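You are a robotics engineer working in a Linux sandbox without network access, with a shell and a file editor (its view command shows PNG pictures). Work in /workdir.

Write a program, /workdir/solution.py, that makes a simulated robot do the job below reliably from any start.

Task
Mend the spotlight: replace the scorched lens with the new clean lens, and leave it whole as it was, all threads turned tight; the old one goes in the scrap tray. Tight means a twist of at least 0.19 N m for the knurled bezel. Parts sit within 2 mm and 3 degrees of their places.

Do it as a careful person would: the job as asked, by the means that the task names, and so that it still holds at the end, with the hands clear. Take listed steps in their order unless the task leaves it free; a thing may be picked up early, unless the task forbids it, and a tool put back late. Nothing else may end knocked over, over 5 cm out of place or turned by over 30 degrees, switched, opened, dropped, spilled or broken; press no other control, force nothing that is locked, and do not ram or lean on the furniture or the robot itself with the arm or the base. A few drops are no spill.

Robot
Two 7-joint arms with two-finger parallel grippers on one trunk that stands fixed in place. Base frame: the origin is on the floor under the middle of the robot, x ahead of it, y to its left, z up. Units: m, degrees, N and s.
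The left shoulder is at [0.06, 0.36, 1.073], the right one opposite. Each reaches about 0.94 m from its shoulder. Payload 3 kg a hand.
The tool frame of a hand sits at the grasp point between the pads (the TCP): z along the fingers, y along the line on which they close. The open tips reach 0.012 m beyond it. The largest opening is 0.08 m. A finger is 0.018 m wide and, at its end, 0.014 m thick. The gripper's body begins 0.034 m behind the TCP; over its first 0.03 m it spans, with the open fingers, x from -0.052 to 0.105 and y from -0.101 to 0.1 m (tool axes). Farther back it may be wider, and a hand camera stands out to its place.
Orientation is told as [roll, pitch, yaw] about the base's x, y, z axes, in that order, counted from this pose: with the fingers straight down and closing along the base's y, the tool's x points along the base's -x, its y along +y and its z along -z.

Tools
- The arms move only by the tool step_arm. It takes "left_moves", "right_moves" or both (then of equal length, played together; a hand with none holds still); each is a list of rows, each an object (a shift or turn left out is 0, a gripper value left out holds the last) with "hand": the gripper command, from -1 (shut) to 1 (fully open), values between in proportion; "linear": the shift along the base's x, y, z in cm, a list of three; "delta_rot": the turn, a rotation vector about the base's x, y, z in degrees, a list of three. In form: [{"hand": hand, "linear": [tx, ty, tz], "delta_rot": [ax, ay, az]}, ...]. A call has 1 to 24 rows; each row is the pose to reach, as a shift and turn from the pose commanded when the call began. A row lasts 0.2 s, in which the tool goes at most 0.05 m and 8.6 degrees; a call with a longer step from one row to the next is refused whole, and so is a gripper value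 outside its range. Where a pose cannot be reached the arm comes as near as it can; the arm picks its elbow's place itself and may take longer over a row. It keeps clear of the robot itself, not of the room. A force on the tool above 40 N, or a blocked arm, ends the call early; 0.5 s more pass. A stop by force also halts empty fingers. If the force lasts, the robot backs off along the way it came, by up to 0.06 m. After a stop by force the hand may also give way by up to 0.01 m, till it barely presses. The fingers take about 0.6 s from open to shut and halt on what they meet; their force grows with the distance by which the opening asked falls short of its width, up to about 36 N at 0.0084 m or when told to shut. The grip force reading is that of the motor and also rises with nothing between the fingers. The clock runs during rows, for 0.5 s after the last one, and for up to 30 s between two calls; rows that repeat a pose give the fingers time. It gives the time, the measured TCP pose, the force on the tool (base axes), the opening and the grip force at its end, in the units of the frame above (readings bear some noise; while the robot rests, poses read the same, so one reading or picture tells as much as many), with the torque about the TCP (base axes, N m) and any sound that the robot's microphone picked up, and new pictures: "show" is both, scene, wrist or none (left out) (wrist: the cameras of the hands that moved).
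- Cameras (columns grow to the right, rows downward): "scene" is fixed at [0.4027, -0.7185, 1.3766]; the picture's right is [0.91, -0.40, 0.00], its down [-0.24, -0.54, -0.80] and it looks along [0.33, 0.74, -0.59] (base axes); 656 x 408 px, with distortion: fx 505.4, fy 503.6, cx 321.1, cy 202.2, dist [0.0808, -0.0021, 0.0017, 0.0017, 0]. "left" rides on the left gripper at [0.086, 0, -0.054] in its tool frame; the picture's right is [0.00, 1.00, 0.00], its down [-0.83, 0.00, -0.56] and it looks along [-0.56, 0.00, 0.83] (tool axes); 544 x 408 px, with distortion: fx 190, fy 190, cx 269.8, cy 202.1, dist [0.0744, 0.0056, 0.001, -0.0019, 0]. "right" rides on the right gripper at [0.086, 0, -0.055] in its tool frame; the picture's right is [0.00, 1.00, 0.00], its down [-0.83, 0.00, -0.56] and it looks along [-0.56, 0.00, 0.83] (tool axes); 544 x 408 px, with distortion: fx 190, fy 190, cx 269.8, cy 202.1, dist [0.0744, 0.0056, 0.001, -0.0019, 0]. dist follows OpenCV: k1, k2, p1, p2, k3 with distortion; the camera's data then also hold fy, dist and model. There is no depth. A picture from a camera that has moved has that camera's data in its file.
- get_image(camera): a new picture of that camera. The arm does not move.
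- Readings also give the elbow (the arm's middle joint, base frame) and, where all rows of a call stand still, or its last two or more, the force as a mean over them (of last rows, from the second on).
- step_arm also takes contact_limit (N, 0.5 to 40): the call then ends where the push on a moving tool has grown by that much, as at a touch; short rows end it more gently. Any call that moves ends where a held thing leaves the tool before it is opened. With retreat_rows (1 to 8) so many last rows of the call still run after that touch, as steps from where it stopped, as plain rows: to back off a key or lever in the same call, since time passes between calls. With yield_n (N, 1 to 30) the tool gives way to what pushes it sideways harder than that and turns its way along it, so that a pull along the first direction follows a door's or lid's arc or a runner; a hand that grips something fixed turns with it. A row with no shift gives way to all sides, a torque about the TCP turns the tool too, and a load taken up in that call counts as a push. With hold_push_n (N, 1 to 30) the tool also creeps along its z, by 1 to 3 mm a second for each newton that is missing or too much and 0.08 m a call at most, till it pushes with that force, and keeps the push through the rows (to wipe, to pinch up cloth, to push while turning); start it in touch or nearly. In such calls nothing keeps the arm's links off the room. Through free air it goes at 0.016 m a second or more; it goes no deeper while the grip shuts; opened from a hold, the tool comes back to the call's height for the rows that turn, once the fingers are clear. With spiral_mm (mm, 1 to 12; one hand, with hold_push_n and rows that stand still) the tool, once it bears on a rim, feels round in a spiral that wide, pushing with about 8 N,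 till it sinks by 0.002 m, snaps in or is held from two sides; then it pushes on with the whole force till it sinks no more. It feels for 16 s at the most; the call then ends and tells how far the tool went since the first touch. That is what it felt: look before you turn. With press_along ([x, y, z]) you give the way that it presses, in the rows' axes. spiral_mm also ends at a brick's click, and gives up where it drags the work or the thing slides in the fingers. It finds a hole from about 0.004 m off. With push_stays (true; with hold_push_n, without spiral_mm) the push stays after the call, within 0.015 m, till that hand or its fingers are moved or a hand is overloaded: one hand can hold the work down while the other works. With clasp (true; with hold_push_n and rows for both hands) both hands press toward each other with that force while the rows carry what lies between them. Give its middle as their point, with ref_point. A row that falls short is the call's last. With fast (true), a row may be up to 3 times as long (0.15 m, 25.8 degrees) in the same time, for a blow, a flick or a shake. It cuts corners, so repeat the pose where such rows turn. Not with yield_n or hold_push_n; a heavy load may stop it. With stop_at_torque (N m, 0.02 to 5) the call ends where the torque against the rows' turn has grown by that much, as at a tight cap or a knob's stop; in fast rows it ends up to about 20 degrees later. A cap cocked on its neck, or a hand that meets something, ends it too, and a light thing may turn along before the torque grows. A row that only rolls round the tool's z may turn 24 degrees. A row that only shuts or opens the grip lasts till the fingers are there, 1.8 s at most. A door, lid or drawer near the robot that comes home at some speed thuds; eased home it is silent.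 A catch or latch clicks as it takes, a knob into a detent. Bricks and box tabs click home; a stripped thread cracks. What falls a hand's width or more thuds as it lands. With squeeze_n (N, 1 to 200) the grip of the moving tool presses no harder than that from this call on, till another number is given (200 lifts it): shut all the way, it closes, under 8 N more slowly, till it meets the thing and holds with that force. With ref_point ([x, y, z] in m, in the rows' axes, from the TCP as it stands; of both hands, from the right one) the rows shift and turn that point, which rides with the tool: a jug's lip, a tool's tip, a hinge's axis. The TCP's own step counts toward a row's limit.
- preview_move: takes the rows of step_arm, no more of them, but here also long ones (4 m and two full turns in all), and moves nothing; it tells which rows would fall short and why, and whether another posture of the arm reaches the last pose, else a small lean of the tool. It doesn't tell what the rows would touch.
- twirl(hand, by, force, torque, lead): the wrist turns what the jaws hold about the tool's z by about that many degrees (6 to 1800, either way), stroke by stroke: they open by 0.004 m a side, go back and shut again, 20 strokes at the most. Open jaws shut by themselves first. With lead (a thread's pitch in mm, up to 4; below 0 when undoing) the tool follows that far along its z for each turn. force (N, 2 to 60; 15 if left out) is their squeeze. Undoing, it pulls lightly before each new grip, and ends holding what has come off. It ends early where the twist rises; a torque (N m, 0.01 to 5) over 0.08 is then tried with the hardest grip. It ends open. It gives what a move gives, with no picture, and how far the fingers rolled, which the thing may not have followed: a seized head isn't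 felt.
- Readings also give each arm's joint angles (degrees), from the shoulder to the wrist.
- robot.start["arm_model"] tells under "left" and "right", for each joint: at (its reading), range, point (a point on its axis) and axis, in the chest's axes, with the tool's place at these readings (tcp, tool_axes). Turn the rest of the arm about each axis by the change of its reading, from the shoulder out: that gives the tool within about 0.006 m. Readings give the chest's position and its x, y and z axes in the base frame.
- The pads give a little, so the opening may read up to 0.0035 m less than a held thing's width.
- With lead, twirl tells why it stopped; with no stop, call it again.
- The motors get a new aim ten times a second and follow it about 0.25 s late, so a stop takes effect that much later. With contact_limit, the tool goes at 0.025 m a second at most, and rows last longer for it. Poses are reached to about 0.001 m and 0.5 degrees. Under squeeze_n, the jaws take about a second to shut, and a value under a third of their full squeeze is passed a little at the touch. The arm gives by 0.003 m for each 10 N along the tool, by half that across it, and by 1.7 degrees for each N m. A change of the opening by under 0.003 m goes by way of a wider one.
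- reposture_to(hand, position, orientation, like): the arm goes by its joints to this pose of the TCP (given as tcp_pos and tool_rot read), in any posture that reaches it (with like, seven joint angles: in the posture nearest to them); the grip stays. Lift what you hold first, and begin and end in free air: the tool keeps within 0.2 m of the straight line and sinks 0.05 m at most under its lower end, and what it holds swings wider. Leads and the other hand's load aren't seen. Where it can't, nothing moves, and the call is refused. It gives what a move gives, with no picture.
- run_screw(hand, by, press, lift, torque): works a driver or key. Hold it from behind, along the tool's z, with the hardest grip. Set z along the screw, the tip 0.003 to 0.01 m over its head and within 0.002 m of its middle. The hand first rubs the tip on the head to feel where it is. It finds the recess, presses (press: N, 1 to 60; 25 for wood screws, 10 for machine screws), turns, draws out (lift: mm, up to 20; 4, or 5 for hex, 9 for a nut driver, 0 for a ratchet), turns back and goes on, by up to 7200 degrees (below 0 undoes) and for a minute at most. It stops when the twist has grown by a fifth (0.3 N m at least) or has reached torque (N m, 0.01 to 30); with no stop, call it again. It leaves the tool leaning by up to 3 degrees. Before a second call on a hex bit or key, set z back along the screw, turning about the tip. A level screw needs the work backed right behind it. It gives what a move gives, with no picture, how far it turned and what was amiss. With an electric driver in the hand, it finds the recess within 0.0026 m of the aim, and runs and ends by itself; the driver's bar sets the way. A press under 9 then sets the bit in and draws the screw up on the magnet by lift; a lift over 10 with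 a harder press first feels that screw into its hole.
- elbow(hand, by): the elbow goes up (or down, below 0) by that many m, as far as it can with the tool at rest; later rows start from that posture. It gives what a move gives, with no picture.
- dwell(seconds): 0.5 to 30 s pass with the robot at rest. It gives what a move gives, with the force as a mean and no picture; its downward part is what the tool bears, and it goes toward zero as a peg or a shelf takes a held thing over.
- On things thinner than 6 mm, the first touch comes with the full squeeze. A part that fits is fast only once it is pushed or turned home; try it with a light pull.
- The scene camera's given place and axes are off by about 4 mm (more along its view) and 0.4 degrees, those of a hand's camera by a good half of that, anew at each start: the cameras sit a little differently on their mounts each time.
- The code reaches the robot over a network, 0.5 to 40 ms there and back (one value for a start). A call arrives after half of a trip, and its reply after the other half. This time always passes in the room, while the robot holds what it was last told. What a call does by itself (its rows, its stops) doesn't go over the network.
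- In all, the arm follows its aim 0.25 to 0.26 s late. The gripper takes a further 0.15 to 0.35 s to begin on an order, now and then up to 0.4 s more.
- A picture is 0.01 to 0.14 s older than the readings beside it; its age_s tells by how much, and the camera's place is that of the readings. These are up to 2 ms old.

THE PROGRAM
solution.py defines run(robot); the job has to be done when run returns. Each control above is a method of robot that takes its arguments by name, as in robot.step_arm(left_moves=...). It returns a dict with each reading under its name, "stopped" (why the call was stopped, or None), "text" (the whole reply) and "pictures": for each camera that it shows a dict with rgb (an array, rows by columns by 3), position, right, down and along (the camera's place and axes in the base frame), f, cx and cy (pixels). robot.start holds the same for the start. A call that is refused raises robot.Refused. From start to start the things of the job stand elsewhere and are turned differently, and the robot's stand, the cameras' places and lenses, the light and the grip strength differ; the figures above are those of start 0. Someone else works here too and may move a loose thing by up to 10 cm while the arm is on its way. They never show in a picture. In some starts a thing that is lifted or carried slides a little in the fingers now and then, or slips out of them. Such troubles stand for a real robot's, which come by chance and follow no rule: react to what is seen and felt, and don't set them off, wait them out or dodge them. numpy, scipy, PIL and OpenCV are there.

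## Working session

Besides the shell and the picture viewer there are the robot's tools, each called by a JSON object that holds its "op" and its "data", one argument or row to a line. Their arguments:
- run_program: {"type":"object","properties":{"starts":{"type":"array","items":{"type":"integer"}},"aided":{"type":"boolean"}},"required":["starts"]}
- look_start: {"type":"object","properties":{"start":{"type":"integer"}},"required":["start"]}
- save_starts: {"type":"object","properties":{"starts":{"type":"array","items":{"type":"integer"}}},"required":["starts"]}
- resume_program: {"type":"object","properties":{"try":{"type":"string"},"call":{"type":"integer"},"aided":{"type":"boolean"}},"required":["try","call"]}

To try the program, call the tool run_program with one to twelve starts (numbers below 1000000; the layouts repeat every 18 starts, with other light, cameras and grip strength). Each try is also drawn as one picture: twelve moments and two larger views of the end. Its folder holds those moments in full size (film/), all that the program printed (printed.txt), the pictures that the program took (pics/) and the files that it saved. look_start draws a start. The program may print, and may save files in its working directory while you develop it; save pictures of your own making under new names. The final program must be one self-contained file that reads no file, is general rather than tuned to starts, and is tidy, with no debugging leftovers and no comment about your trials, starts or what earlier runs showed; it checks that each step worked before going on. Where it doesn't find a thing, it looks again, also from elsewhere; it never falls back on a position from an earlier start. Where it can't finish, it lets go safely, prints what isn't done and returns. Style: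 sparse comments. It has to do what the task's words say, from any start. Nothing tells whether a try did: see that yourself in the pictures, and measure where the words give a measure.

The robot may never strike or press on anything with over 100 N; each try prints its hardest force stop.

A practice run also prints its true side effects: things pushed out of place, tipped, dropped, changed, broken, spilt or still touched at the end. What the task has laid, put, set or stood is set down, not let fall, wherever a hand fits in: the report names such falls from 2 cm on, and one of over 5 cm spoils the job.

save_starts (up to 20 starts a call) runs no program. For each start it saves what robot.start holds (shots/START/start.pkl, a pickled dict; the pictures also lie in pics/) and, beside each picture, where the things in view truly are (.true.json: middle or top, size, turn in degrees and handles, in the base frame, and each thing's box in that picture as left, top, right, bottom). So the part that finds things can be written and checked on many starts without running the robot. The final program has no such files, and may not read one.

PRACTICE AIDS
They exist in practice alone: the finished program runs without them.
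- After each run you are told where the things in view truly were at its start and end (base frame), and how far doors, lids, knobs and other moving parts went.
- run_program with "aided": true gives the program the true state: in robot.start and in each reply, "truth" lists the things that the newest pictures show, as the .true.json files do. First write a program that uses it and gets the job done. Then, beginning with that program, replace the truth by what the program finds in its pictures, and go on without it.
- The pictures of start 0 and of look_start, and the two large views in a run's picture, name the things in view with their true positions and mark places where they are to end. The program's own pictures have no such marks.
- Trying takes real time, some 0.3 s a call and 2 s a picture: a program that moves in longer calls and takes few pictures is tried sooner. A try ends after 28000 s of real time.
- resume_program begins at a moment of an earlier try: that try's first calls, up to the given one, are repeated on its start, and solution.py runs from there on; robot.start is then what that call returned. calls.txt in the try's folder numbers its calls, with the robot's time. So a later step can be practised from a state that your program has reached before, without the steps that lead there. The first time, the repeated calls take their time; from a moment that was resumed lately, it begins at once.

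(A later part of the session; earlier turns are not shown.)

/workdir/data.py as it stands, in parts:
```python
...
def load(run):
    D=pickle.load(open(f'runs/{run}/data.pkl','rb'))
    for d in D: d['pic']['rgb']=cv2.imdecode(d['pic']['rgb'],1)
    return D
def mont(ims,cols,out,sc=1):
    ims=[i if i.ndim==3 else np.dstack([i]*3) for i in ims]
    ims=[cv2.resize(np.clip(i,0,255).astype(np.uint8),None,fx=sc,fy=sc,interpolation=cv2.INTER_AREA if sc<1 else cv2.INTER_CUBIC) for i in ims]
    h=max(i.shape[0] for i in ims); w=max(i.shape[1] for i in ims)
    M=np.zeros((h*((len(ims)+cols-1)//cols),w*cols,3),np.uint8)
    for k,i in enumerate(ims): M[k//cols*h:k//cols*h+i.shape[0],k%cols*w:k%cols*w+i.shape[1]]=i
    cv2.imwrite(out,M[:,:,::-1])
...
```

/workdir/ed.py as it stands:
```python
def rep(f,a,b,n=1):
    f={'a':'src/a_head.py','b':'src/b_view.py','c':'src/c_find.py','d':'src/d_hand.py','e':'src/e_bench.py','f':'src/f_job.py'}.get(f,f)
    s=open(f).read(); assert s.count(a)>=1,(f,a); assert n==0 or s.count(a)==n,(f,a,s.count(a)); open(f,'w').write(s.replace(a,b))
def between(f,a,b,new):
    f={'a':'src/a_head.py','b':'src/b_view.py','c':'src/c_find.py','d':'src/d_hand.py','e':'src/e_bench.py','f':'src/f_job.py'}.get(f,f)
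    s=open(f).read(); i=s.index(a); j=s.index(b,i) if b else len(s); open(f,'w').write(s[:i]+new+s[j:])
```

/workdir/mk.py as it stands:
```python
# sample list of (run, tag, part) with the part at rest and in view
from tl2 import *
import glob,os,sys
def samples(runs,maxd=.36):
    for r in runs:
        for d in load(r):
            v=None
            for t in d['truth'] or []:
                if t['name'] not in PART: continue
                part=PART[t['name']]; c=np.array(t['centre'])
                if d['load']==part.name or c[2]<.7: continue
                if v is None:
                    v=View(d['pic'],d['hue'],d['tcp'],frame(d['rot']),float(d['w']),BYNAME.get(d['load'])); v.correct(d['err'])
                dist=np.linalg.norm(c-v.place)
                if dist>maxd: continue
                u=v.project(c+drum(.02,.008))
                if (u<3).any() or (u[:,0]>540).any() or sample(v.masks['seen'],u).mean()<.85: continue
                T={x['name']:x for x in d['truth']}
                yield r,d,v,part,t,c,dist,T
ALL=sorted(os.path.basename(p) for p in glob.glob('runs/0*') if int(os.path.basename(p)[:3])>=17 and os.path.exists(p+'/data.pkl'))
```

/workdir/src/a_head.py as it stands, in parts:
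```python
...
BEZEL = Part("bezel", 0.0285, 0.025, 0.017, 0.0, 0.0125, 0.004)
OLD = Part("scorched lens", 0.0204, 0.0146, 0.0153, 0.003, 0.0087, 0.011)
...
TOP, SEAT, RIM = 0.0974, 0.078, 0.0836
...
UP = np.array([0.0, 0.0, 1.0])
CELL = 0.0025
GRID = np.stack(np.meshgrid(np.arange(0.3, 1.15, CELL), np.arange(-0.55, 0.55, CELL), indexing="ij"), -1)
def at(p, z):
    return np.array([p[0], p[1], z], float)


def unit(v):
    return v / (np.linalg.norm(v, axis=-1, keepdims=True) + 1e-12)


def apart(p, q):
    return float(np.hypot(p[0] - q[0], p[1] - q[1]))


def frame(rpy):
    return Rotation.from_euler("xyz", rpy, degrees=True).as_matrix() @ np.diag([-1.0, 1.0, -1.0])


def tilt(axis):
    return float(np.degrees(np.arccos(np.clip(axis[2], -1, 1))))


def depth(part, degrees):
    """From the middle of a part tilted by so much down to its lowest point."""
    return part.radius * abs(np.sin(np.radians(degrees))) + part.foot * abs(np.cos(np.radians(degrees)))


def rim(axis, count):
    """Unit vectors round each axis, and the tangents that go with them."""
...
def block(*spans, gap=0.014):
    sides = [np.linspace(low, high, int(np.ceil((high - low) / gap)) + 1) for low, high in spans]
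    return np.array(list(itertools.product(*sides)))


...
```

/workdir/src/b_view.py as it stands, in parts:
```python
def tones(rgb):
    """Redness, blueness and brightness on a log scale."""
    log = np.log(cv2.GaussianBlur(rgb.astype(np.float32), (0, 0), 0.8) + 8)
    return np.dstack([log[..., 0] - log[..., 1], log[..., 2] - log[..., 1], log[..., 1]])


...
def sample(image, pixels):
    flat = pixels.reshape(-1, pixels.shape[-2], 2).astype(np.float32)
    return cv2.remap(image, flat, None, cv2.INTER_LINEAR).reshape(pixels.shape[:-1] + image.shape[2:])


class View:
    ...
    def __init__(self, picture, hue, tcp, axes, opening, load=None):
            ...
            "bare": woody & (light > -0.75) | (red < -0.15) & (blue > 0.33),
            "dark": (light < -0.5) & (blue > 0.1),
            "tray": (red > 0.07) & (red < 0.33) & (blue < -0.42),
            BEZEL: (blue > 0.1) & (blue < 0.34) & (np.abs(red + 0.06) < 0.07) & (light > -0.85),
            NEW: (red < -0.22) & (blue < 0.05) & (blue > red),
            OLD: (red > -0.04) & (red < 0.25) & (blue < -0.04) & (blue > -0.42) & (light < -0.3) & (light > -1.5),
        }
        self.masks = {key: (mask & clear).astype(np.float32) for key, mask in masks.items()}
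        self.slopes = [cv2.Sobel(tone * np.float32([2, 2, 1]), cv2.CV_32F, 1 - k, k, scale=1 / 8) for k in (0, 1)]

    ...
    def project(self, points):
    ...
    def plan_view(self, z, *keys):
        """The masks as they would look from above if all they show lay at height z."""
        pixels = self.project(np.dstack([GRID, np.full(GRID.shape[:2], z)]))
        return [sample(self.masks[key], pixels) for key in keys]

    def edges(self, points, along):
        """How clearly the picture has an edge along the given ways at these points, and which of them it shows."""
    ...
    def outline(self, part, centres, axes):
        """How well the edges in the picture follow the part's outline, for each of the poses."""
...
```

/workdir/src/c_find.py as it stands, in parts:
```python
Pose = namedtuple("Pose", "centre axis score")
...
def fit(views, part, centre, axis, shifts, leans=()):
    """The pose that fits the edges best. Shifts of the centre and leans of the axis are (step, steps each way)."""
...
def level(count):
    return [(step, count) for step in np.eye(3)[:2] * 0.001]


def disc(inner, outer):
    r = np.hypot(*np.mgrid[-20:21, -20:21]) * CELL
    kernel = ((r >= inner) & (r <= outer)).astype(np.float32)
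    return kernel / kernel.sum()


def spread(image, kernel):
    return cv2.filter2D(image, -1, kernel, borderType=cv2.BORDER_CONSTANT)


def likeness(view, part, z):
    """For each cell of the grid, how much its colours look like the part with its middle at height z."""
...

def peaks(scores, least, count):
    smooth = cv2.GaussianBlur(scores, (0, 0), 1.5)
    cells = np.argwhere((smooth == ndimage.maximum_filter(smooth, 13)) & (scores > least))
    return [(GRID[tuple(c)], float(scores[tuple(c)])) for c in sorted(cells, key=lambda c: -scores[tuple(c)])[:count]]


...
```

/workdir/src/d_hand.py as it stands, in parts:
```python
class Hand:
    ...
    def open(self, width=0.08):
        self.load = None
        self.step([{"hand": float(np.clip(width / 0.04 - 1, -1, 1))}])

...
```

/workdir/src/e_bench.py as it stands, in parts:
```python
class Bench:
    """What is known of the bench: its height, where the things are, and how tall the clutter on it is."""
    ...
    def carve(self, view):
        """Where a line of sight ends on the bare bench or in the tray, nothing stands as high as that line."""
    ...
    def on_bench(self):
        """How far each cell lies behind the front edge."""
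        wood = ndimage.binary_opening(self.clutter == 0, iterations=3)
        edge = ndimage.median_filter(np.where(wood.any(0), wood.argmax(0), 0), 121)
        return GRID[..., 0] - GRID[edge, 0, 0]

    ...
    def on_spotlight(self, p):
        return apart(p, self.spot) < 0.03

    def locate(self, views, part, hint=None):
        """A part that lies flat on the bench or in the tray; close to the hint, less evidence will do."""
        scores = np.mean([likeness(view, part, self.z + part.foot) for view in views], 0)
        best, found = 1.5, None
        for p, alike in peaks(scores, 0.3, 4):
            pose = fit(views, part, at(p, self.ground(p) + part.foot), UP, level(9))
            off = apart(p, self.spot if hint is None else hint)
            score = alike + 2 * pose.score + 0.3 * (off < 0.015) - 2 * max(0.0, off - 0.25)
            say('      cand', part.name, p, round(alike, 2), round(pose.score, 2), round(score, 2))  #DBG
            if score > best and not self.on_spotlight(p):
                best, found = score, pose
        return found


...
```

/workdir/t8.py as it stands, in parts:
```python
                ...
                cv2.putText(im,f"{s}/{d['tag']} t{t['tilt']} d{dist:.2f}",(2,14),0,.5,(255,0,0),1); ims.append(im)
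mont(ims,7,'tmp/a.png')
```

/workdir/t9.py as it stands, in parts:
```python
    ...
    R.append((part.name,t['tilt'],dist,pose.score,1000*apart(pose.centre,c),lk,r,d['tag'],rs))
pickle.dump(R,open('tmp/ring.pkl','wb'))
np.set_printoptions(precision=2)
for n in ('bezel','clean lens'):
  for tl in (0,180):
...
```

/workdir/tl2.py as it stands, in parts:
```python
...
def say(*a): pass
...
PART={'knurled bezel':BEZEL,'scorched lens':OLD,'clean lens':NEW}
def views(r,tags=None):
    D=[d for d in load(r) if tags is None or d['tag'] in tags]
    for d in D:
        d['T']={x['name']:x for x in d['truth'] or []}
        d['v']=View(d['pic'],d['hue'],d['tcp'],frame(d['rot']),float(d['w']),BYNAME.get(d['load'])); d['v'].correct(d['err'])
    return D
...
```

```bash
cd /workdir && cat > t10.py <<'EOF'
from mk import *
R=pickle.load(open('tmp/ring.pkl','rb')); np.set_printoptions(precision=2)
ims=[]
for tl in (0,180):
  for lo,hi in ((0,.16),(.16,.23),(.23,.3)):
    S=sorted([x for x in R if x[0]=='clean lens' and x[1]==tl and lo<=x[2]<hi],key=lambda x:max(x[-1][1:4])*(1 if tl==0 else -1))
    print(tl,lo,np.array([max(x[-1][1:4]) for x in S[:12]]))
    for x in S[:4]:
        d=views(x[6],[x[7]])[0]; c=np.array(d['T']['clean lens']['centre']); v=d['v']; u=v.project(c)
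        half=int(190*.035/x[2]); o=np.clip((u-half).astype(int),0,[544-2*half,408-2*half])
        im=cv2.resize(d['pic']['rgb'][o[1]:o[1]+2*half,o[0]:o[0]+2*half],(170,170),interpolation=cv2.INTER_CUBIC); im=cv2.convertScaleAbs(im,alpha=1.4)
        cv2.putText(im,f"{x[6][-2:]}/{x[7]} t{tl} {x[2]:.2f} {max(x[-1][1:4]):.2f}",(2,14),0,.42,(255,0,0),1); ims.append(im)
mont(ims,8,'tmp/a.png')
EOF
python t10.py
```

```text
0 0 [0.19 0.22 0.23 0.27 0.31 0.32 0.34 0.34 0.35 0.36 0.36 0.36]
0 0.16 [-0.03  0.15  0.24  0.26  0.29  0.3   0.31  0.32  0.33  0.33  0.34  0.35]
0 0.23 [0.12 0.14 0.15 0.19 0.19 0.2  0.22 0.22 0.28 0.29 0.29 0.3 ]
180 0 [0.08 0.06 0.05 0.04 0.02]
180 0.16 [0.22 0.13 0.13 0.12 0.04 0.03 0.03 0.01]
180 0.23 [0.34 0.28 0.27 0.26 0.25 0.25 0.24 0.24 0.23 0.23 0.22 0.17]
```

View /workdir/tmp/a.png

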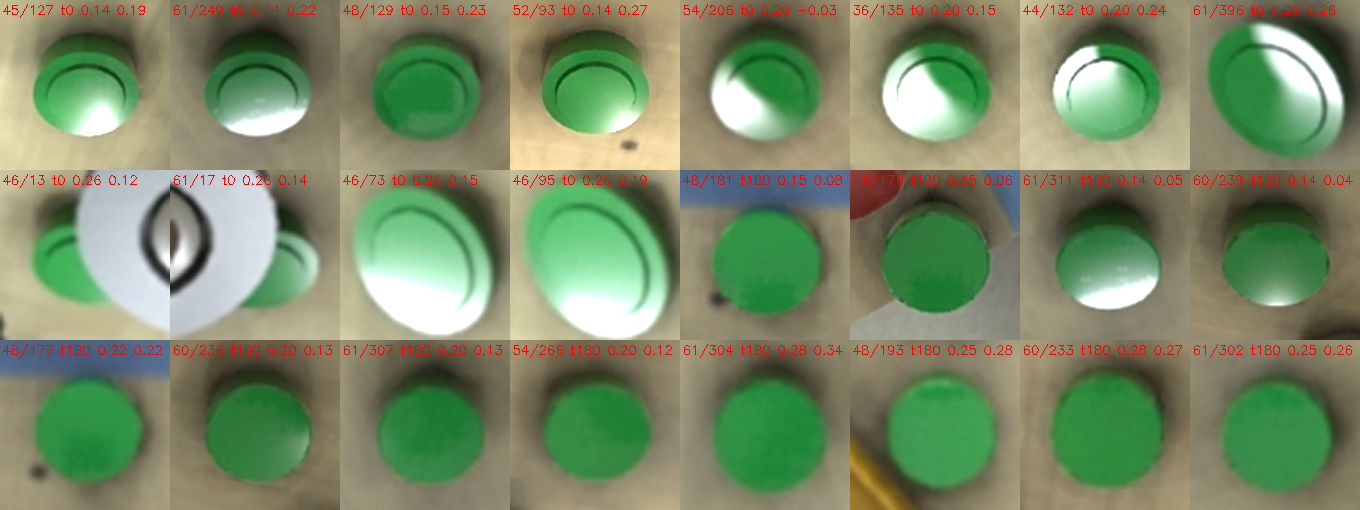

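```bash
cd /workdir && cat > t11.py <<'EOF'
from mk import *
R=[]
for r,d,v,part,t,c,dist,T in samples([x for x in ALL if x[:3] in('018','019','020','021')],.3):
    if t['tilt'] not in (0,180) or c[2]>.76 or part is OLD: continue
    ang=np.degrees(np.arccos((v.place-c)[2]/dist))
    if ang>55: continue
    plain=part._replace(inner=0)
    pose=fit([v],plain,at(c,c[2]),UP,level(4))
    out,along=rim(UP,60); near=out@unit(at(v.place-c,0))>.3; out,along=out[near],along[near]
    L=tones(d['pic']['rgb'])[...,2]
    rr=part.inner+np.arange(-5,5.1,.5)[:,None,None]*1e-3
    P=pose.centre+rr*out+UP*(part.height/2+part.rise/2)
    m,cl=v.edges(P,along+0*P); prof=sample(L,v.project(P))
    a=m[6:12].max(0).mean()
    val=(np.minimum(prof[:-10],prof[10:])-prof[5:-5]); b=val[1:10].max(0); 
    R.append((part.name,t['tilt'],dist,ang,r,d['tag'],a,b.mean(),np.median(b)))
np.set_printoptions(precision=3)
for n in ('bezel','clean lens'):
  for lo,hi in ((0,.16),(.16,.23),(.23,.3)):
    for tl in (0,180):
        S=[x for x in R if x[0]==n and x[1]==tl and lo<=x[2]<hi]
        if not S: continue
        A=np.array([x[6:] for x in S]); q=[0,5,50,95,100]
        print(n,tl,lo,len(S),'edge',np.percentile(A[:,0],q),'valley',np.percentile(A[:,1],q),np.percentile(A[:,2],[0,5,95,100]))
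EOF
time python t11.py
```

```text
bezel 0 0 36 edge [0.73  0.765 0.815 0.854 0.861] valley [-0.28  -0.251  0.015  0.183  0.356] [-0.29  -0.232  0.1    0.204]
bezel 180 0 8 edge [0.026 0.029 0.125 0.161 0.166] valley [-0.078 -0.07  -0.019  0.04   0.051] [-0.095 -0.091  0.028  0.029]
bezel 0 0.16 59 edge [0.717 0.737 0.808 0.843 0.873] valley [-0.328 -0.257 -0.004  0.135  0.208] [-0.314 -0.285  0.084  0.203]
bezel 180 0.16 13 edge [-0.131 -0.047  0.161  0.697  0.731] valley [-0.126 -0.114 -0.039  0.014  0.016] [-0.105 -0.093  0.002  0.005]
bezel 0 0.23 61 edge [0.488 0.744 0.799 0.842 0.856] valley [-0.533 -0.289 -0.151  0.208  0.278] [-0.552 -0.282  0.189  0.351]
bezel 180 0.23 24 edge [-0.12  -0.1    0.098  0.416  0.484] valley [-0.03  -0.026 -0.002  0.054  0.085] [-0.021 -0.02   0.06   0.077]
clean lens 0 0 44 edge [0.458 0.492 0.641 0.759 0.81 ] valley [0.088 0.093 0.256 0.482 0.609] [0.068 0.082 0.491 0.592]
clean lens 180 0 5 edge [0.075 0.078 0.249 0.341 0.342] valley [-0.024 -0.021 -0.01  -0.001 -0.   ] [-0.027 -0.024 -0.001 -0.   ]
clean lens 0 0.16 80 edge [0.247 0.508 0.659 0.758 0.789] valley [0.017 0.055 0.185 0.392 0.532] [0.021 0.047 0.397 0.561]
clean lens 180 0.16 8 edge [0.026 0.047 0.116 0.23  0.252] valley [-0.037 -0.037 -0.013 -0.003 -0.003] [-0.039 -0.039 -0.002 -0.001]
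clean lens 0 0.23 124 edge [-0.022  0.21   0.608  0.718  0.752] valley [-0.072  0.029  0.119  0.301  0.479] [-0.081 -0.     0.291  0.507]
clean lens 180 0.23 18 edge [0.034 0.074 0.174 0.243 0.256] valley [-0.055 -0.021 -0.007  0.003  0.008] [-0.073 -0.023 -0.     0.001]
real	0m13.266s
user	0m12.927s
sys	0m0.487s
```

```bash
cd /workdir && python - <<'EOF'
from ed import *
rep('b','''        self.slopes = [''','''        self.light = light
        self.slopes = [''')
rep('c','''def disc(inner, outer):''','''def fit_tilted(views, part, p, floor):
    """The best pose of a part that stands on its edge or leans on something, seen as if it lay flat at p."""
    seen, place = at(p, floor + part.foot), views[0].place
    shifts = block((-0.014, 0.014), (-0.014, 0.014), (0, 0), gap=0.002)
    seeds = []
    for lean, heading in itertools.product((20, 40, 65, 90), range(0, 360, 15)):
        axis = -frame([0, lean, heading])[:, 2]
        centres = seen + (place - seen) * (depth(part, lean) - part.foot) / (place - seen)[2] + shifts
        scores = np.mean([view.outline(part, centres, axis + 0 * centres) for view in views], 0)
        seeds.append(Pose(centres[scores.argmax()], axis, scores.max()))
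    poses = [fit(views, part, seed.centre, seed.axis, level(2), [(step, 1) for step in rim(seed.axis, 4)[0][:2] * 0.12])
             for seed in sorted(seeds, key=lambda seed: -seed.score)[:6]]
    return max(poses, key=lambda pose: pose.score)


def face_up(view, part, centre):
    """Whether the near side of the inner circle shows: the bezel's window as an edge, a lens's boss as a dark line."""
    out, along = rim(UP, 60)
    near = out @ unit(at(view.place - centre, 0)) > 0.3
    radii = part.inner + np.arange(-9, 5)[:, None, None] * 0.0005
    points = centre + radii * out[near] + UP * (part.height + part.rise) / 2
    if part is BEZEL:
        return view.edges(points, along[near])[0][5:11].max(0).mean() > 0.45
    beyond = sample(view.light, view.project(points + 0.0025 * out[near]))
    light = sample(view.light, view.project(points))
    return (np.minimum(light[:-5], beyond[5:]) - light[5:]).max(0).mean() > 0.025


def disc(inner, outer):''')
EOF
cat > t12.py <<'EOF'
from mk import *
import sys
R=[]; rng=np.random.default_rng(0)
for r,d,v,part,t,c,dist,T in samples([x for x in ALL if x[:3] in('020','021')],.3):
    if c[2]>.79: continue
    ang=np.degrees(np.arccos((v.place-c)[2]/dist))
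    if ang>55 or (t['tilt']==0 and rng.random()>.12) or (t['tilt']==180 and rng.random()>.5): continue
    plain=part._replace(inner=0)
    seen=v.place+(c-v.place)*(v.place[2]-.74-part.foot)/(v.place[2]-c[2])
    pk=[(p,a) for p,a in peaks(likeness(v,part,.74+part.foot),.1,8) if apart(p,seen)<.03]
    if not pk: print(r,d['tag'],part.name,t['tilt'],'no peak'); continue
    p,a=pk[0]; t0=time.time()
    f=fit([v],plain,at(p,.74+part.foot),UP,level(9)); g=fit_tilted([v],plain,p,.74)
    herr=(np.degrees(np.arctan2(g.axis[1],g.axis[0]))-t['yaw'])%180-90
    R.append((part.name,t['tilt'],r,d['tag'],dist,ang,a,1000*apart(p,seen),f.score,g.score,tilt(g.axis),herr,1000*apart(g.centre,c),time.time()-t0))
pickle.dump(R,open('tmp/tilt.pkl','wb'))
for n in ('bezel','clean lens','scorched lens'):
    for tl in (0,180):
        A=np.array([x[4:] for x in R if x[0]==n and x[1]==tl]); print(n,tl,len(A),'like',np.percentile(A[:,2],[0,50]).round(2),'flat',np.percentile(A[:,4],[0,50]).round(2),'gain',np.percentile(A[:,5]-A[:,4],[0,50,90,100]).round(2))
    for x in R:
        if x[0]==n and 0<x[1]<180: print('  ',x[1],x[2][-2:],x[3],'d%.2f a%.0f like %.2f off %.0f flat %.2f tilted %.2f tilt %.0f herr %.0f err %.1f t%.1f'%x[4:])
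EOF
time python t12.py
```

```text
020_start44 13 clean lens 0 no peak
020_start45 71 bezel 90 no peak
020_start45 73 bezel 90 no peak
020_start46 75 bezel 141 no peak
020_start46 77 bezel 141 no peak
020_start46 97 bezel 141 no peak
020_start46 130 bezel 142 no peak
020_start46 145 scorched lens 7 no peak
020_start46 152 bezel 142 no peak
020_start46 196 bezel 142 no peak
020_start46 200 scorched lens 7 no peak
021_start54 81 bezel 90 no peak
021_start54 84 bezel 90 no peak
021_start54 88 bezel 90 no peak
021_start60 81 bezel 90 no peak
021_start60 84 bezel 90 no peak
021_start60 86 bezel 90 no peak
021_start61 117 bezel 90 no peak
021_start61 120 bezel 90 no peak
021_start61 122 bezel 90 no peak
021_start61 128 bezel 90 no peak
bezel 0 10 like [0.97 1.  ] flat [0.41 0.52] gain [-0.2  -0.05  0.07  0.15]
bezel 180 22 like [0.37 0.68] flat [0.34 0.51] gain [-0.17  0.02  0.14  0.19]
   90 45 75 d0.26 a18 like 0.27 off 29 flat 0.29 tilted 0.79 tilt 19 herr -16 err 44.7 t0.5
   141 46 79 d0.26 a19 like 0.66 off 6 flat 0.44 tilted 0.57 tilt 22 herr -89 err 2.6 t0.5
   142 46 125 d0.15 a14 like 0.29 off 4 flat 0.29 tilted 0.55 tilt 38 herr 11 err 1.6 t0.6
   142 46 143 d0.29 a42 like 0.27 off 16 flat 0.23 tilted 0.49 tilt 38 herr 12 err 1.8 t0.5
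   90 54 86 d0.23 a22 like 0.44 off 1 flat 0.30 tilted 0.44 tilt 89 herr 0 err 0.8 t0.5
   90 54 91 d0.18 a28 like 0.46 off 2 flat 0.23 tilted 0.49 tilt 90 herr 0 err 1.4 t0.5
   90 54 94 d0.13 a40 like 0.44 off 7 flat 0.24 tilted 0.52 tilt 91 herr 0 err 2.2 t0.5
   90 60 88 d0.26 a18 like 0.33 off 2 flat 0.30 tilted 0.43 tilt 90 herr -1 err 1.2 t0.5
   90 60 91 d0.18 a27 like 0.49 off 2 flat 0.23 tilted 0.50 tilt 91 herr -1 err 1.8 t0.5
   90 60 97 d0.13 a38 like 0.45 off 6 flat 0.22 tilted 0.52 tilt 91 herr -0 err 1.9 t0.5
   90 61 124 d0.26 a19 like 0.33 off 2 flat 0.28 tilted 0.39 tilt 17 herr -43 err 7.9 t0.4
   90 61 132 d0.13 a39 like 0.28 off 2 flat 0.15 tilted 0.35 tilt 61 herr 8 err 3.2 t0.4
clean lens 0 21 like [0.55 0.99] flat [0.41 0.71] gain [-0.2   0.04  0.09  0.34]
clean lens 180 18 like [0.24 0.97] flat [0.45 0.72] gain [-0.07  0.05  0.16  0.35]
   90 47 207 d0.29 a39 like 0.63 off 1 flat 0.27 tilted 0.54 tilt 89 herr 2 err 1.3 t0.6
   90 49 202 d0.24 a21 like 0.84 off 4 flat 0.41 tilted 0.57 tilt 88 herr 1 err 2.3 t0.5
   90 49 204 d0.24 a21 like 0.47 off 3 flat 0.27 tilted 0.51 tilt 89 herr -0 err 1.3 t0.5
   90 49 206 d0.27 a19 like 0.51 off 2 flat 0.35 tilted 0.48 tilt 93 herr 1 err 0.6 t0.5
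   90 54 226 d0.16 a4 like 0.56 off 3 flat 0.16 tilted 0.54 tilt 87 herr -0 err 2.5 t0.5
   90 54 229 d0.24 a21 like 0.76 off 1 flat 0.34 tilted 0.51 tilt 93 herr 1 err 1.3 t0.5
   90 54 231 d0.24 a21 like 0.63 off 1 flat 0.30 tilted 0.54 tilt 90 herr 0 err 0.8 t0.5
   90 54 233 d0.27 a18 like 0.70 off 2 flat 0.39 tilted 0.50 tilt 42 herr -9 err 1.3 t0.5
   90 54 236 d0.17 a36 like 1.00 off 2 flat 0.39 tilted 0.62 tilt 33 herr -23 err 6.1 t0.5
   90 54 242 d0.12 a55 like 0.74 off 10 flat 0.33 tilted 0.65 tilt 90 herr -0 err 1.4 t0.5
   90 60 197 d0.16 a2 like 0.44 off 1 flat 0.15 tilted 0.50 tilt 97 herr 1 err 1.2 t0.4
   90 60 200 d0.24 a20 like 0.76 off 0 flat 0.35 tilted 0.55 tilt 87 herr 1 err 0.6 t0.4
   90 60 202 d0.24 a20 like 0.60 off 0 flat 0.33 tilted 0.56 tilt 90 herr -0 err 0.3 t0.4
   90 60 204 d0.27 a18 like 0.67 off 0 flat 0.40 tilted 0.51 tilt 44 herr -10 err 1.0 t0.4
   90 60 207 d0.19 a26 like 0.94 off 1 flat 0.47 tilted 0.60 tilt 90 herr 1 err 0.9 t0.4
   90 60 212 d0.14 a38 like 0.91 off 2 flat 0.33 tilted 0.63 tilt 46 herr 18 err 4.4 t0.4
   90 61 268 d0.16 a5 like 0.44 off 1 flat 0.14 tilted 0.60 tilt 88 herr -1 err 1.3 t0.4
   90 61 271 d0.24 a20 like 0.54 off 2 flat 0.26 tilted 0.58 tilt 91 herr 0 err 0.6 t0.4
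   90 61 273 d0.24 a21 like 0.84 off 2 flat 0.41 tilted 0.57 tilt 90 herr 0 err 1.3 t0.4
   90 61 275 d0.27 a18 like 0.49 off 2 flat 0.26 tilted 0.50 tilt 86 herr 2 err 1.5 t0.4
   90 61 278 d0.19 a27 like 0.96 off 1 flat 0.48 tilted 0.62 tilt 90 herr 0 err 1.1 t0.4
   90 61 282 d0.13 a38 like 0.99 off 2 flat 0.35 tilted 0.68 tilt 87 herr 1 err 1.2 t0.4
scorched lens 0 4 like [0.68 0.85] flat [0.33 0.38] gain [0.03 0.04 0.19 0.25]
scorched lens 180 17 like [0.22 0.91] flat [0.31 0.44] gain [0.01 0.06 0.25 0.29]
   7 46 141 d0.23 a15 like 0.81 off 1 flat 0.53 tilted 0.62 tilt 25 herr -89 err 1.3 t0.5
   7 46 143 d0.25 a19 like 0.81 off 3 flat 0.54 tilted 0.62 tilt 27 herr -56 err 0.3 t0.5
   7 46 147 d0.27 a17 like 0.48 off 3 flat 0.45 tilted 0.48 tilt 23 herr 78 err 1.2 t0.5
   7 46 174 d0.24 a41 like 0.83 off 3 flat 0.49 tilted 0.58 tilt 31 herr -81 err 6.0 t0.5
   7 46 194 d0.24 a15 like 0.85 off 2 flat 0.60 tilted 0.64 tilt 24 herr 39 err 0.8 t0.5
   7 46 196 d0.24 a12 like 0.82 off 3 flat 0.59 tilted 0.63 tilt 20 herr -82 err 0.8 t0.5
   7 46 198 d0.24 a16 like 0.32 off 5 flat 0.41 tilted 0.44 tilt 14 herr 82 err 1.7 t0.6
   90 54 323 d0.17 a4 like 0.64 off 4 flat 0.14 tilted 0.34 tilt 94 herr -1 err 1.4 t0.5
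   90 54 326 d0.24 a21 like 0.53 off 3 flat 0.28 tilted 0.36 tilt 62 herr 15 err 6.4 t0.5
   90 54 328 d0.24 a21 like 0.68 off 3 flat 0.35 tilted 0.40 tilt 47 herr 13 err 0.7 t0.5
   90 54 330 d0.27 a18 like 0.67 off 4 flat 0.34 tilted 0.42 tilt 19 herr 32 err 4.9 t0.5
   90 54 333 d0.16 a39 like 0.89 off 5 flat 0.35 tilted 0.53 tilt 42 herr -21 err 3.1 t0.5
   90 60 287 d0.16 a2 like 0.28 off 1 flat 0.13 tilted 0.32 tilt 14 herr 28 err 9.4 t0.4
   90 60 291 d0.24 a20 like 0.70 off 2 flat 0.32 tilted 0.48 tilt 89 herr 1 err 1.3 t0.4
   90 60 293 d0.24 a20 like 0.27 off 5 flat 0.26 tilted 0.36 tilt 22 herr -62 err 12.7 t0.4
   90 60 295 d0.27 a18 like 0.42 off 5 flat 0.37 tilted 0.42 tilt 45 herr 2 err 0.7 t0.4
   90 60 299 d0.18 a31 like 0.84 off 2 flat 0.30 tilted 0.56 tilt 90 herr 1 err 2.1 t0.4
   90 60 303 d0.13 a46 like 0.73 off 1 flat 0.32 tilted 0.60 tilt 89 herr -1 err 2.5 t0.4
   90 61 358 d0.16 a4 like 0.53 off 3 flat 0.13 tilted 0.32 tilt 13 herr -69 err 0.7 t0.4
   90 61 361 d0.24 a21 like 0.79 off 2 flat 0.32 tilted 0.43 tilt 92 herr -1 err 1.3 t0.4
   90 61 363 d0.24 a21 like 0.44 off 3 flat 0.25 tilted 0.37 tilt 24 herr -88 err 4.0 t0.4
   90 61 365 d0.26 a18 like 0.59 off 3 flat 0.38 tilted 0.43 tilt 46 herr 4 err 0.8 t0.4
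   90 61 368 d0.19 a27 like 0.89 off 2 flat 0.38 tilted 0.49 tilt 90 herr -2 err 0.6 t0.4
   90 61 372 d0.13 a39 like 0.80 off 3 flat 0.31 tilted 0.50 tilt 55 herr -0 err 1.7 t0.4
real	1m19.036s
user	1m18.884s
sys	0m0.527s
```

```bash
cd /workdir && python - <<'EOF'
from ed import *
between('c','def fit_tilted','def face_up','''def fit_fallen(views, part, p, floor):
    """The pose of a part near p that may lie flat, lean on something or stand on its edge; the axis has no sign."""
    part, seeds = part._replace(inner=0), []
    shifts = block((-0.02, 0.02), (-0.02, 0.02), (0, 0), gap=0.0025)
    for lean, count in ((0, 1), (18, 10), (38, 16), (62, 20), (90, 24)):
        for heading in np.linspace(0, 180 if lean == 90 else 360, count, endpoint=False):
            axis, centres = -frame([0, lean, heading])[:, 2], at(p, floor + depth(part, lean)) + shifts
            scores = np.mean([view.outline(part, centres, axis + 0 * centres) for view in views], 0)
            seeds.append(Pose(centres[scores.argmax()], axis, scores.max()))
    poses = [fit(views, part, seed.centre, seed.axis, [(step, 2) for step in np.eye(3) * [0.001, 0.001, 0.002]],
                 [(step, 1) for step in rim(seed.axis, 4)[0][:2] * 0.1])
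             for seed in seeds[:1] + sorted(seeds, key=lambda seed: -seed.score)[:4]]
    return max(poses, key=lambda pose: pose.score)


''')
EOF
cat > t13.py <<'EOF'
from mk import *
for r in [x for x in ALL if x[:3] in('020','021')]:
    D=load(r)
    for k in range(len(D)-2):
        tri=D[k:k+3]; z=[d['tcp'][2] for d in tri]
        if not(abs(z[0]-.93)<.003 and abs(z[1]-.93)<.003 and abs(z[2]-.96)<.003): continue
        V=[d['v'] for d in views(r,[d['tag'] for d in tri])]
        for t in tri[0]['truth']:
            if t['name'] not in PART: continue
            c=np.array(t['centre']); part=PART[t['name']]
            if apart(c,tri[0]['tcp'])>(.05 if t['tilt']==0 else .15) or c[2]<.7: continue
            floor=.74+RIM*(c[2]>.8); t0=time.time()
            g=fit_fallen(V,part,c+[.008,-.006,0],floor); t1=time.time()
            herr=(np.degrees(np.arctan2(g.axis[1],g.axis[0]))-t['yaw'])%180-90
            lk=[sample(ndimage.maximum_filter(likeness(v,part,g.centre[2]),9),((g.centre[:2]-GRID[0,0])/CELL)[::-1][None])[0] for v in V]
            print(r[-2:],tri[0]['tag'],part.name[:5],'top' if c[2]>.8 else '',t['tilt'],'-> tilt %.0f'%tilt(g.axis),'herr %.0f'%herr if t['tilt']==90 else '',(1000*(g.centre-c)).round(),'score %.2f'%g.score,np.round(lk,2),'%.1fs'%(t1-t0))
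EOF
time python t13.py
```

```text
44 92 scorc  180 -> tilt 7  [-0.  1.  3.] score 0.50 [0.91 0.11 0.96] 1.6s
44 115 scorc top 180 -> tilt 1  [-0. -1.  2.] score 0.52 [0.94 0.83 0.78] 1.5s
44 165 clean  180 -> tilt 3  [-0.  0.  4.] score 0.71 [0.82 0.25 0.75] 1.5s
45 71 bezel  90 -> tilt 90 herr -0 [-0. -0.  1.] score 0.34 [0.16 0.21 0.05] 1.5s
45 93 scorc top 0 -> tilt 5  [-0.  1. -0.] score 0.50 [0.78 0.54 0.52] 1.6s
45 142 clean top 10 -> tilt 6  [-1.  0.  0.] score 0.63 [0.98 0.67 0.8 ] 1.8s
45 168 clean top 20 -> tilt 15  [ 1.  0. -0.] score 0.68 [0.95 0.86 0.9 ] 1.9s
46 75 bezel  141 -> tilt 39  [-0. -1.  0.] score 0.50 [-0.07 -0.02  0.59] 1.9s
46 97 scorc top 0 -> tilt 6  [-1. -0.  1.] score 0.46 [0.83 0.46 0.52] 1.7s
46 143 scorc  7 -> tilt 12  [-1. -0.  4.] score 0.51 [ 0.81 -0.01  0.48] 1.7s
46 196 clean top 0 -> tilt 7  [-1. -0.  1.] score 0.62 [0.9  0.88 0.82] 1.8s
46 196 scorc  7 -> tilt 14  [-1. -1.  4.] score 0.32 [ 0.81  0.28 -0.07] 1.8s
47 107 clean  0 -> tilt 7  [-1.  0.  1.] score 0.74 [0.89 0.9  0.87] 1.8s
47 107 scorc  180 -> tilt 5  [0. 1. 1.] score 0.49 [0.89 0.91 0.56] 1.7s
47 137 clean  0 -> tilt 5  [-1. -0.  1.] score 0.74 [0.89 0.9  0.87] 2.0s
47 137 scorc  180 -> tilt 5  [-0.  0.  0.] score 0.51 [0.91 0.97 0.59] 2.3s
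47 180 clean top 0 -> tilt 4  [-0. -1. -1.] score 0.64 [0.92 0.92 0.82] 2.2s
48 145 clean top 0 -> tilt 8  [0. 0. 1.] score 0.69 [0.98 0.98 0.87] 2.1s
48 170 clean  180 -> tilt 4  [-0.  0.  4.] score 0.73 [0.95 0.98 0.87] 2.1s
48 193 clean  180 -> tilt 7  [0. 1. 5.] score 0.75 [1.  1.  0.8] 2.1s
49 95 scorc top 0 -> tilt 3  [-1. -1. -0.] score 0.51 [0.85 0.74 0.6 ] 2.3s
49 125 scorc top 0 -> tilt 1  [-1. -1. -0.] score 0.52 [0.9  0.87 0.53] 2.6s
49 150 scorc top 0 -> tilt 2  [-1. -0. -0.] score 0.52 [0.89 0.8  0.53] 2.4s
49 202 clean  90 -> tilt 88 herr 0 [ 1. -1.  2.] score 0.51 [0.77 0.39 0.49] 2.1s
54 84 bezel  90 -> tilt 92 herr -1 [ 1. -0.  0.] score 0.37 [-0.29  0.26 -0.28] 2.2s
54 111 bezel  180 -> tilt 13  [-2.  1.  4.] score 0.57 [0.79 0.76 0.77] 2.2s
54 154 bezel  0 -> tilt 10  [-2.  1.  1.] score 0.57 [1. 1. 1.] 2.1s
54 229 clean  90 -> tilt 89 herr 0 [ 1. -0. -0.] score 0.50 [0.71 0.57 0.65] 2.1s
54 259 clean  180 -> tilt 8  [0. 0. 1.] score 0.75 [1. 1. 1.] 2.0s
54 296 clean  0 -> tilt 5  [0. 0. 0.] score 0.72 [1. 1. 1.] 2.0s
54 326 scorc  90 -> tilt 91 herr -1 [1. 0. 1.] score 0.36 [0.45 0.61 0.6 ] 1.9s
54 355 scorc  180 -> tilt 2  [-0.  1. -1.] score 0.46 [1.   0.57 1.  ] 1.9s
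54 392 scorc  0 -> tilt 7  [ 0.  1. -1.] score 0.47 [0.87 0.61 0.83] 1.9s
60 84 bezel  90 -> tilt 90 herr -0 [-0.  0.  1.] score 0.38 [-0.33 -0.27  0.07] 2.0s
60 114 bezel  180 -> tilt 10  [-1.  1.  4.] score 0.59 [0.73 0.73 0.75] 1.9s
60 149 bezel  0 -> tilt 10  [-1.  2.  2.] score 0.61 [1. 1. 1.] 2.1s
60 200 clean  90 -> tilt 89 herr 1 [-0. -0.  1.] score 0.53 [0.69 0.53 0.62] 2.0s
60 229 clean  180 -> tilt 5  [ 0. -0.  2.] score 0.77 [1.   0.99 1.  ] 2.0s
60 265 clean  0 -> tilt 5  [-0.  0.  0.] score 0.77 [1. 1. 1.] 2.0s
60 291 scorc  90 -> tilt 93 herr 1 [-0. -1.  2.] score 0.38 [0.62 0.17 0.36] 2.0s
60 320 scorc  0 -> tilt 18  [-0.  1.  1.] score 0.47 [0.85 0.39 0.69] 2.0s
60 354 scorc  180 -> tilt 7  [-1. -0.  1.] score 0.46 [0.88 0.62 0.96] 1.9s
61 120 bezel  90 -> tilt 89 herr -0 [-1. -1.  2.] score 0.38 [-0.35 -0.32  0.08] 2.0s
61 151 bezel  0 -> tilt 6  [-1. -0.  4.] score 0.56 [1. 1. 1.] 2.1s
61 191 bezel  180 -> tilt 12  [-2. -0.  6.] score 0.55 [0.84 0.78 0.76] 2.0s
61 271 clean  90 -> tilt 91 herr 1 [-1. -0.  1.] score 0.54 [0.46 0.79 0.44] 1.9s
61 271 bezel  180 -> tilt 2  [-2. -1.  1.] score 0.52 [0.77 0.79 0.82] 1.8s
61 300 clean  180 -> tilt 9  [-1. -1.  4.] score 0.77 [1.   1.   0.99] 1.8s
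61 300 bezel  180 -> tilt 5  [ 1. -3.  0.] score 0.46 [0.71 0.42 0.68] 1.8s
61 335 clean  0 -> tilt 10  [-0. -2.  2.] score 0.77 [1.   1.   0.99] 1.8s
61 335 bezel  180 -> tilt 9  [-1. -0.  2.] score 0.54 [0.71 0.96 0.73] 1.8s
61 361 scorc  90 -> tilt 91 herr -1 [ 0. -0.  2.] score 0.38 [0.71 0.36 0.53] 2.0s
61 389 scorc  180 -> tilt 2  [-1.  0.  4.] score 0.51 [1.   1.   0.92] 1.9s
61 426 scorc  0 -> tilt 3  [-1. -0.  2.] score 0.52 [0.9  0.85 0.29] 1.8s
real	2m1.164s
user	2m1.817s
sys	0m0.636s
```

```bash
cd /workdir && cat > t14.py <<'EOF'
from mk import *
ims=[];ms=[]
for r,tags in (('021_start54',(84,86,88)),('021_start60',(84,86)),('021_start61',(120,122)),('020_start46',(75,77))):
    for d in views(r,tags):
        c=np.array(d['T']['knurled bezel']['centre']); v=d['v']; u=v.project(c); half=55; o=np.clip((u-half).astype(int),0,[544-2*half,408-2*half])
        crop=lambda a: cv2.resize(a[o[1]:o[1]+2*half,o[0]:o[0]+2*half],(160,160),interpolation=cv2.INTER_CUBIC)
        ims.append(cv2.convertScaleAbs(crop(d['pic']['rgb']),alpha=1.4)); ms.append(crop(np.dstack([v.masks[BEZEL],v.masks['bare'],v.masks['seen']])*255))
mont(ims+ms,9,'tmp/a.png')
EOF
python t14.py
```

```text
(no output)
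```

View /workdir/tmp/a.png

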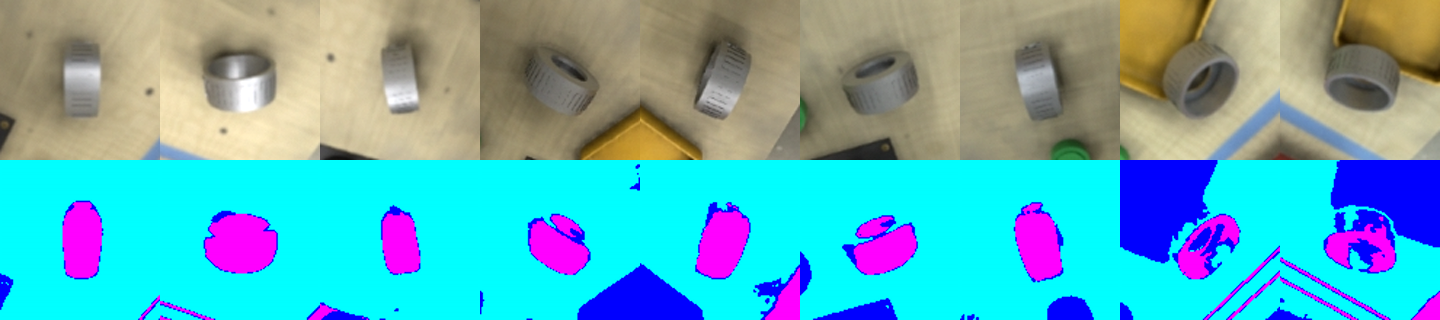

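```bash
cd /workdir && python - <<'EOF'
from ed import *
rep('c','''def peaks(scores''','''def blob(view, part, z):
    """For each cell of the grid, how well it passes for a patch of the part's colour and size, however that lies."""
    return spread(view.plan_view(z, part)[0], disc(0, part.radius) - disc(part.radius + 0.01, part.radius + 0.02))


def peaks(scores''')
rep('e','''    def locate(self''','''    def traces(self, view, part, hint):
        """Places where the part may have come to rest, the likeliest first."""
        found = []
        for floor in (self.z, self.z + RIM):
            for p, alike in peaks(blob(view, part, floor + 0.7 * part.radius) * (self.on_bench() > 0), 0.3, 5):
                if self.on_spotlight(p) == (floor > self.z):
                    pose = fit_fallen([view], part, p, floor)
                    found.append(pose._replace(score=alike + 2 * pose.score - 0.7 * apart(p, hint)))
        say('      traces', part.name, [(f.centre, round(f.score, 2)) for f in found])  #DBG
        return [pose for pose in sorted(found, key=lambda pose: -pose.score) if pose.score > 1]

    def locate(self''')
EOF
cat > t15.py <<'EOF'
from mk import *
import sys
out=[]
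for r in [x for x in ALL if x[:3] in('020','021')][int(sys.argv[1])::2]:
    D=load(r); t=[x for x in D[2]['truth'] if x['name']=='knurled bezel'][0]; bench=Bench(.74,np.array(t['centre'][:2]))
    for d in views(r,[d['tag'] for d in D[:7]]): bench.carve(d['v'])
    n=0
    for k in range(len(D)-2):
        tri=D[k:k+3]; z=[d['tcp'][2] for d in tri]
        if not(abs(z[0]-.93)<.003 and abs(z[1]-.93)<.003 and abs(z[2]-.96)<.003): continue
        n+=1
        if r[:3]=='021' and n%2==0: continue
        DV=views(r,[d['tag'] for d in tri]); V=[d['v'] for d in DV]; T={**DV[2]['T'],**DV[1]['T'],**DV[0]['T']}
        for name,part in PART.items():
            c=np.array(T[name]['centre']) if name in T else np.array([9,9,9.])
            for pose in bench.traces(V[0],part,tri[0]['tcp'])[:3]:
                true=np.linalg.norm(pose.centre-c)<.025; j=b=None
                if apart(pose.centre,tri[0]['tcp'])<.1:
                    g=fit_fallen(V,part,pose.centre,.74+RIM*bench.on_spotlight(pose.centre)); j=round(g.score,2)
                    cell=tuple(np.round((g.centre[:2]-GRID[0,0])/CELL).astype(int)); b=round(float(np.mean([blob(v,part,g.centre[2])[cell] for v in V])),2)
                out.append((part.name,true,round(pose.score,2),j,b,r[-2:],tri[0]['tag'],pose.centre.round(3),bench.on_spotlight(pose.centre),T.get(name,{}).get('tilt')))
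pickle.dump(out,open(f'tmp/tr{sys.argv[1]}.pkl','wb'))
EOF
export OMP_NUM_THREADS=1; (python t15.py 0 & python t15.py 1; wait); python - <<'EOF'
import pickle,numpy as np
np.set_printoptions(precision=2,suppress=True)
O=pickle.load(open('/workdir/tmp/tr0.pkl','rb'))+pickle.load(open('/workdir/tmp/tr1.pkl','rb'))
for n in ('bezel','clean lens','scorched lens'):
    for tr in (True,False):
        S=[o for o in O if o[0]==n and o[1]==tr]; J=[o for o in S if o[3] is not None]
        if S: print(n,tr,len(S),'single',np.percentile([o[2] for o in S],[0,10,50,90,100]),len(J),'joint',J and np.percentile([o[3] for o in J],[0,10,50,90,100]),'blob',J and np.percentile([o[4] for o in J],[0,10,50,100]))
    for o in [o for o in O if o[0]==n and not o[1] and (o[3] or o[2]>1.45)][:12]: print('    ',o[2:7],o[7].tolist(),o[8])
EOF
```

```text
bezel True 20 single [1.39 1.42 1.67 1.86 1.93] 14 joint [0.34 0.37 0.55 0.58 0.61] blob [0.48 0.53 0.66 0.7 ]
bezel False 77 single [1.   1.1  1.23 1.34 1.93] 2 joint [0.24 0.24 0.24 0.25 0.25] blob [0.32 0.32 0.33 0.33]
     (1.84, 0.25, 0.33, '46', 143) [0.8, 0.009, 0.766] False
     (1.52, None, None, '48', 193) [0.829, 0.097, 0.764] False
     (1.24, 0.24, 0.32, '45', 71) [0.831, -0.369, 0.776] False
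     (1.93, None, None, '47', 205) [0.804, 0.102, 0.755] False
clean lens True 33 single [1.43 2.33 2.46 2.61 2.62] 20 joint [0.51 0.62 0.73 0.76 0.77] blob [0.71 0.83 0.99 1.  ]
clean lens False 56 single [1.01 1.4  1.77 2.   2.03] 4 joint [0.21 0.22 0.23 0.27 0.28] blob [-0.09 -0.03  0.11  0.13]
     (1.77, None, None, '44', 92) [1.105, -0.054, 0.762] False
     (1.63, None, None, '44', 92) [1.105, -0.054, 0.762] False
     (1.69, None, None, '46', 75) [1.047, -0.083, 0.765] False
     (1.61, 0.28, 0.1, '46', 196) [0.784, 0.028, 0.764] False
     (2.0, None, None, '48', 145) [1.018, 0.069, 0.763] False
     (1.74, None, None, '48', 145) [1.038, 0.067, 0.753] False
     (1.99, None, None, '48', 170) [1.039, 0.042, 0.763] False
     (1.52, None, None, '48', 170) [1.083, 0.021, 0.746] False
     (1.55, None, None, '54', 259) [1.037, -0.143, 0.765] False
     (1.78, None, None, '54', 326) [1.023, -0.17, 0.763] False
     (1.79, None, None, '54', 392) [1.023, -0.17, 0.763] False
     (1.97, None, None, '61', 120) [1.037, -0.078, 0.763] False
scorched lens True 31 single [1.43 1.64 1.94 2.08 2.11] 20 joint [0.32 0.38 0.49 0.52 0.54] blob [0.25 0.39 0.72 0.96]
scorched lens False 57 single [1.   1.05 1.18 1.53 1.62] 5 joint [0.19 0.19 0.2  0.23 0.24] blob [0.04 0.06 0.12 0.29]
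     (1.49, 0.24, 0.12, '44', 115) [0.81, 0.004, 0.758] False
     (1.46, None, None, '54', 84) [0.837, -0.118, 0.764] False
     (1.51, None, None, '54', 154) [0.84, -0.117, 0.763] False
     (1.49, None, None, '54', 259) [0.854, -0.081, 0.765] False
     (1.56, None, None, '61', 120) [0.837, 0.045, 0.766] False
     (1.61, None, None, '61', 191) [0.839, 0.038, 0.766] False
     (1.36, 0.22, 0.29, '45', 71) [0.843, -0.424, 0.765] False
     (1.28, 0.19, 0.19, '45', 71) [0.842, -0.424, 0.766] False
     (1.55, 0.19, 0.04, '49', 95) [0.867, 0.084, 0.755] False
     (1.61, 0.2, 0.08, '49', 125) [0.868, 0.077, 0.763] False
     (1.54, None, None, '60', 84) [0.847, 0.033, 0.764] False
     (1.52, None, None, '60', 149) [0.851, 0.045, 0.762] False
```

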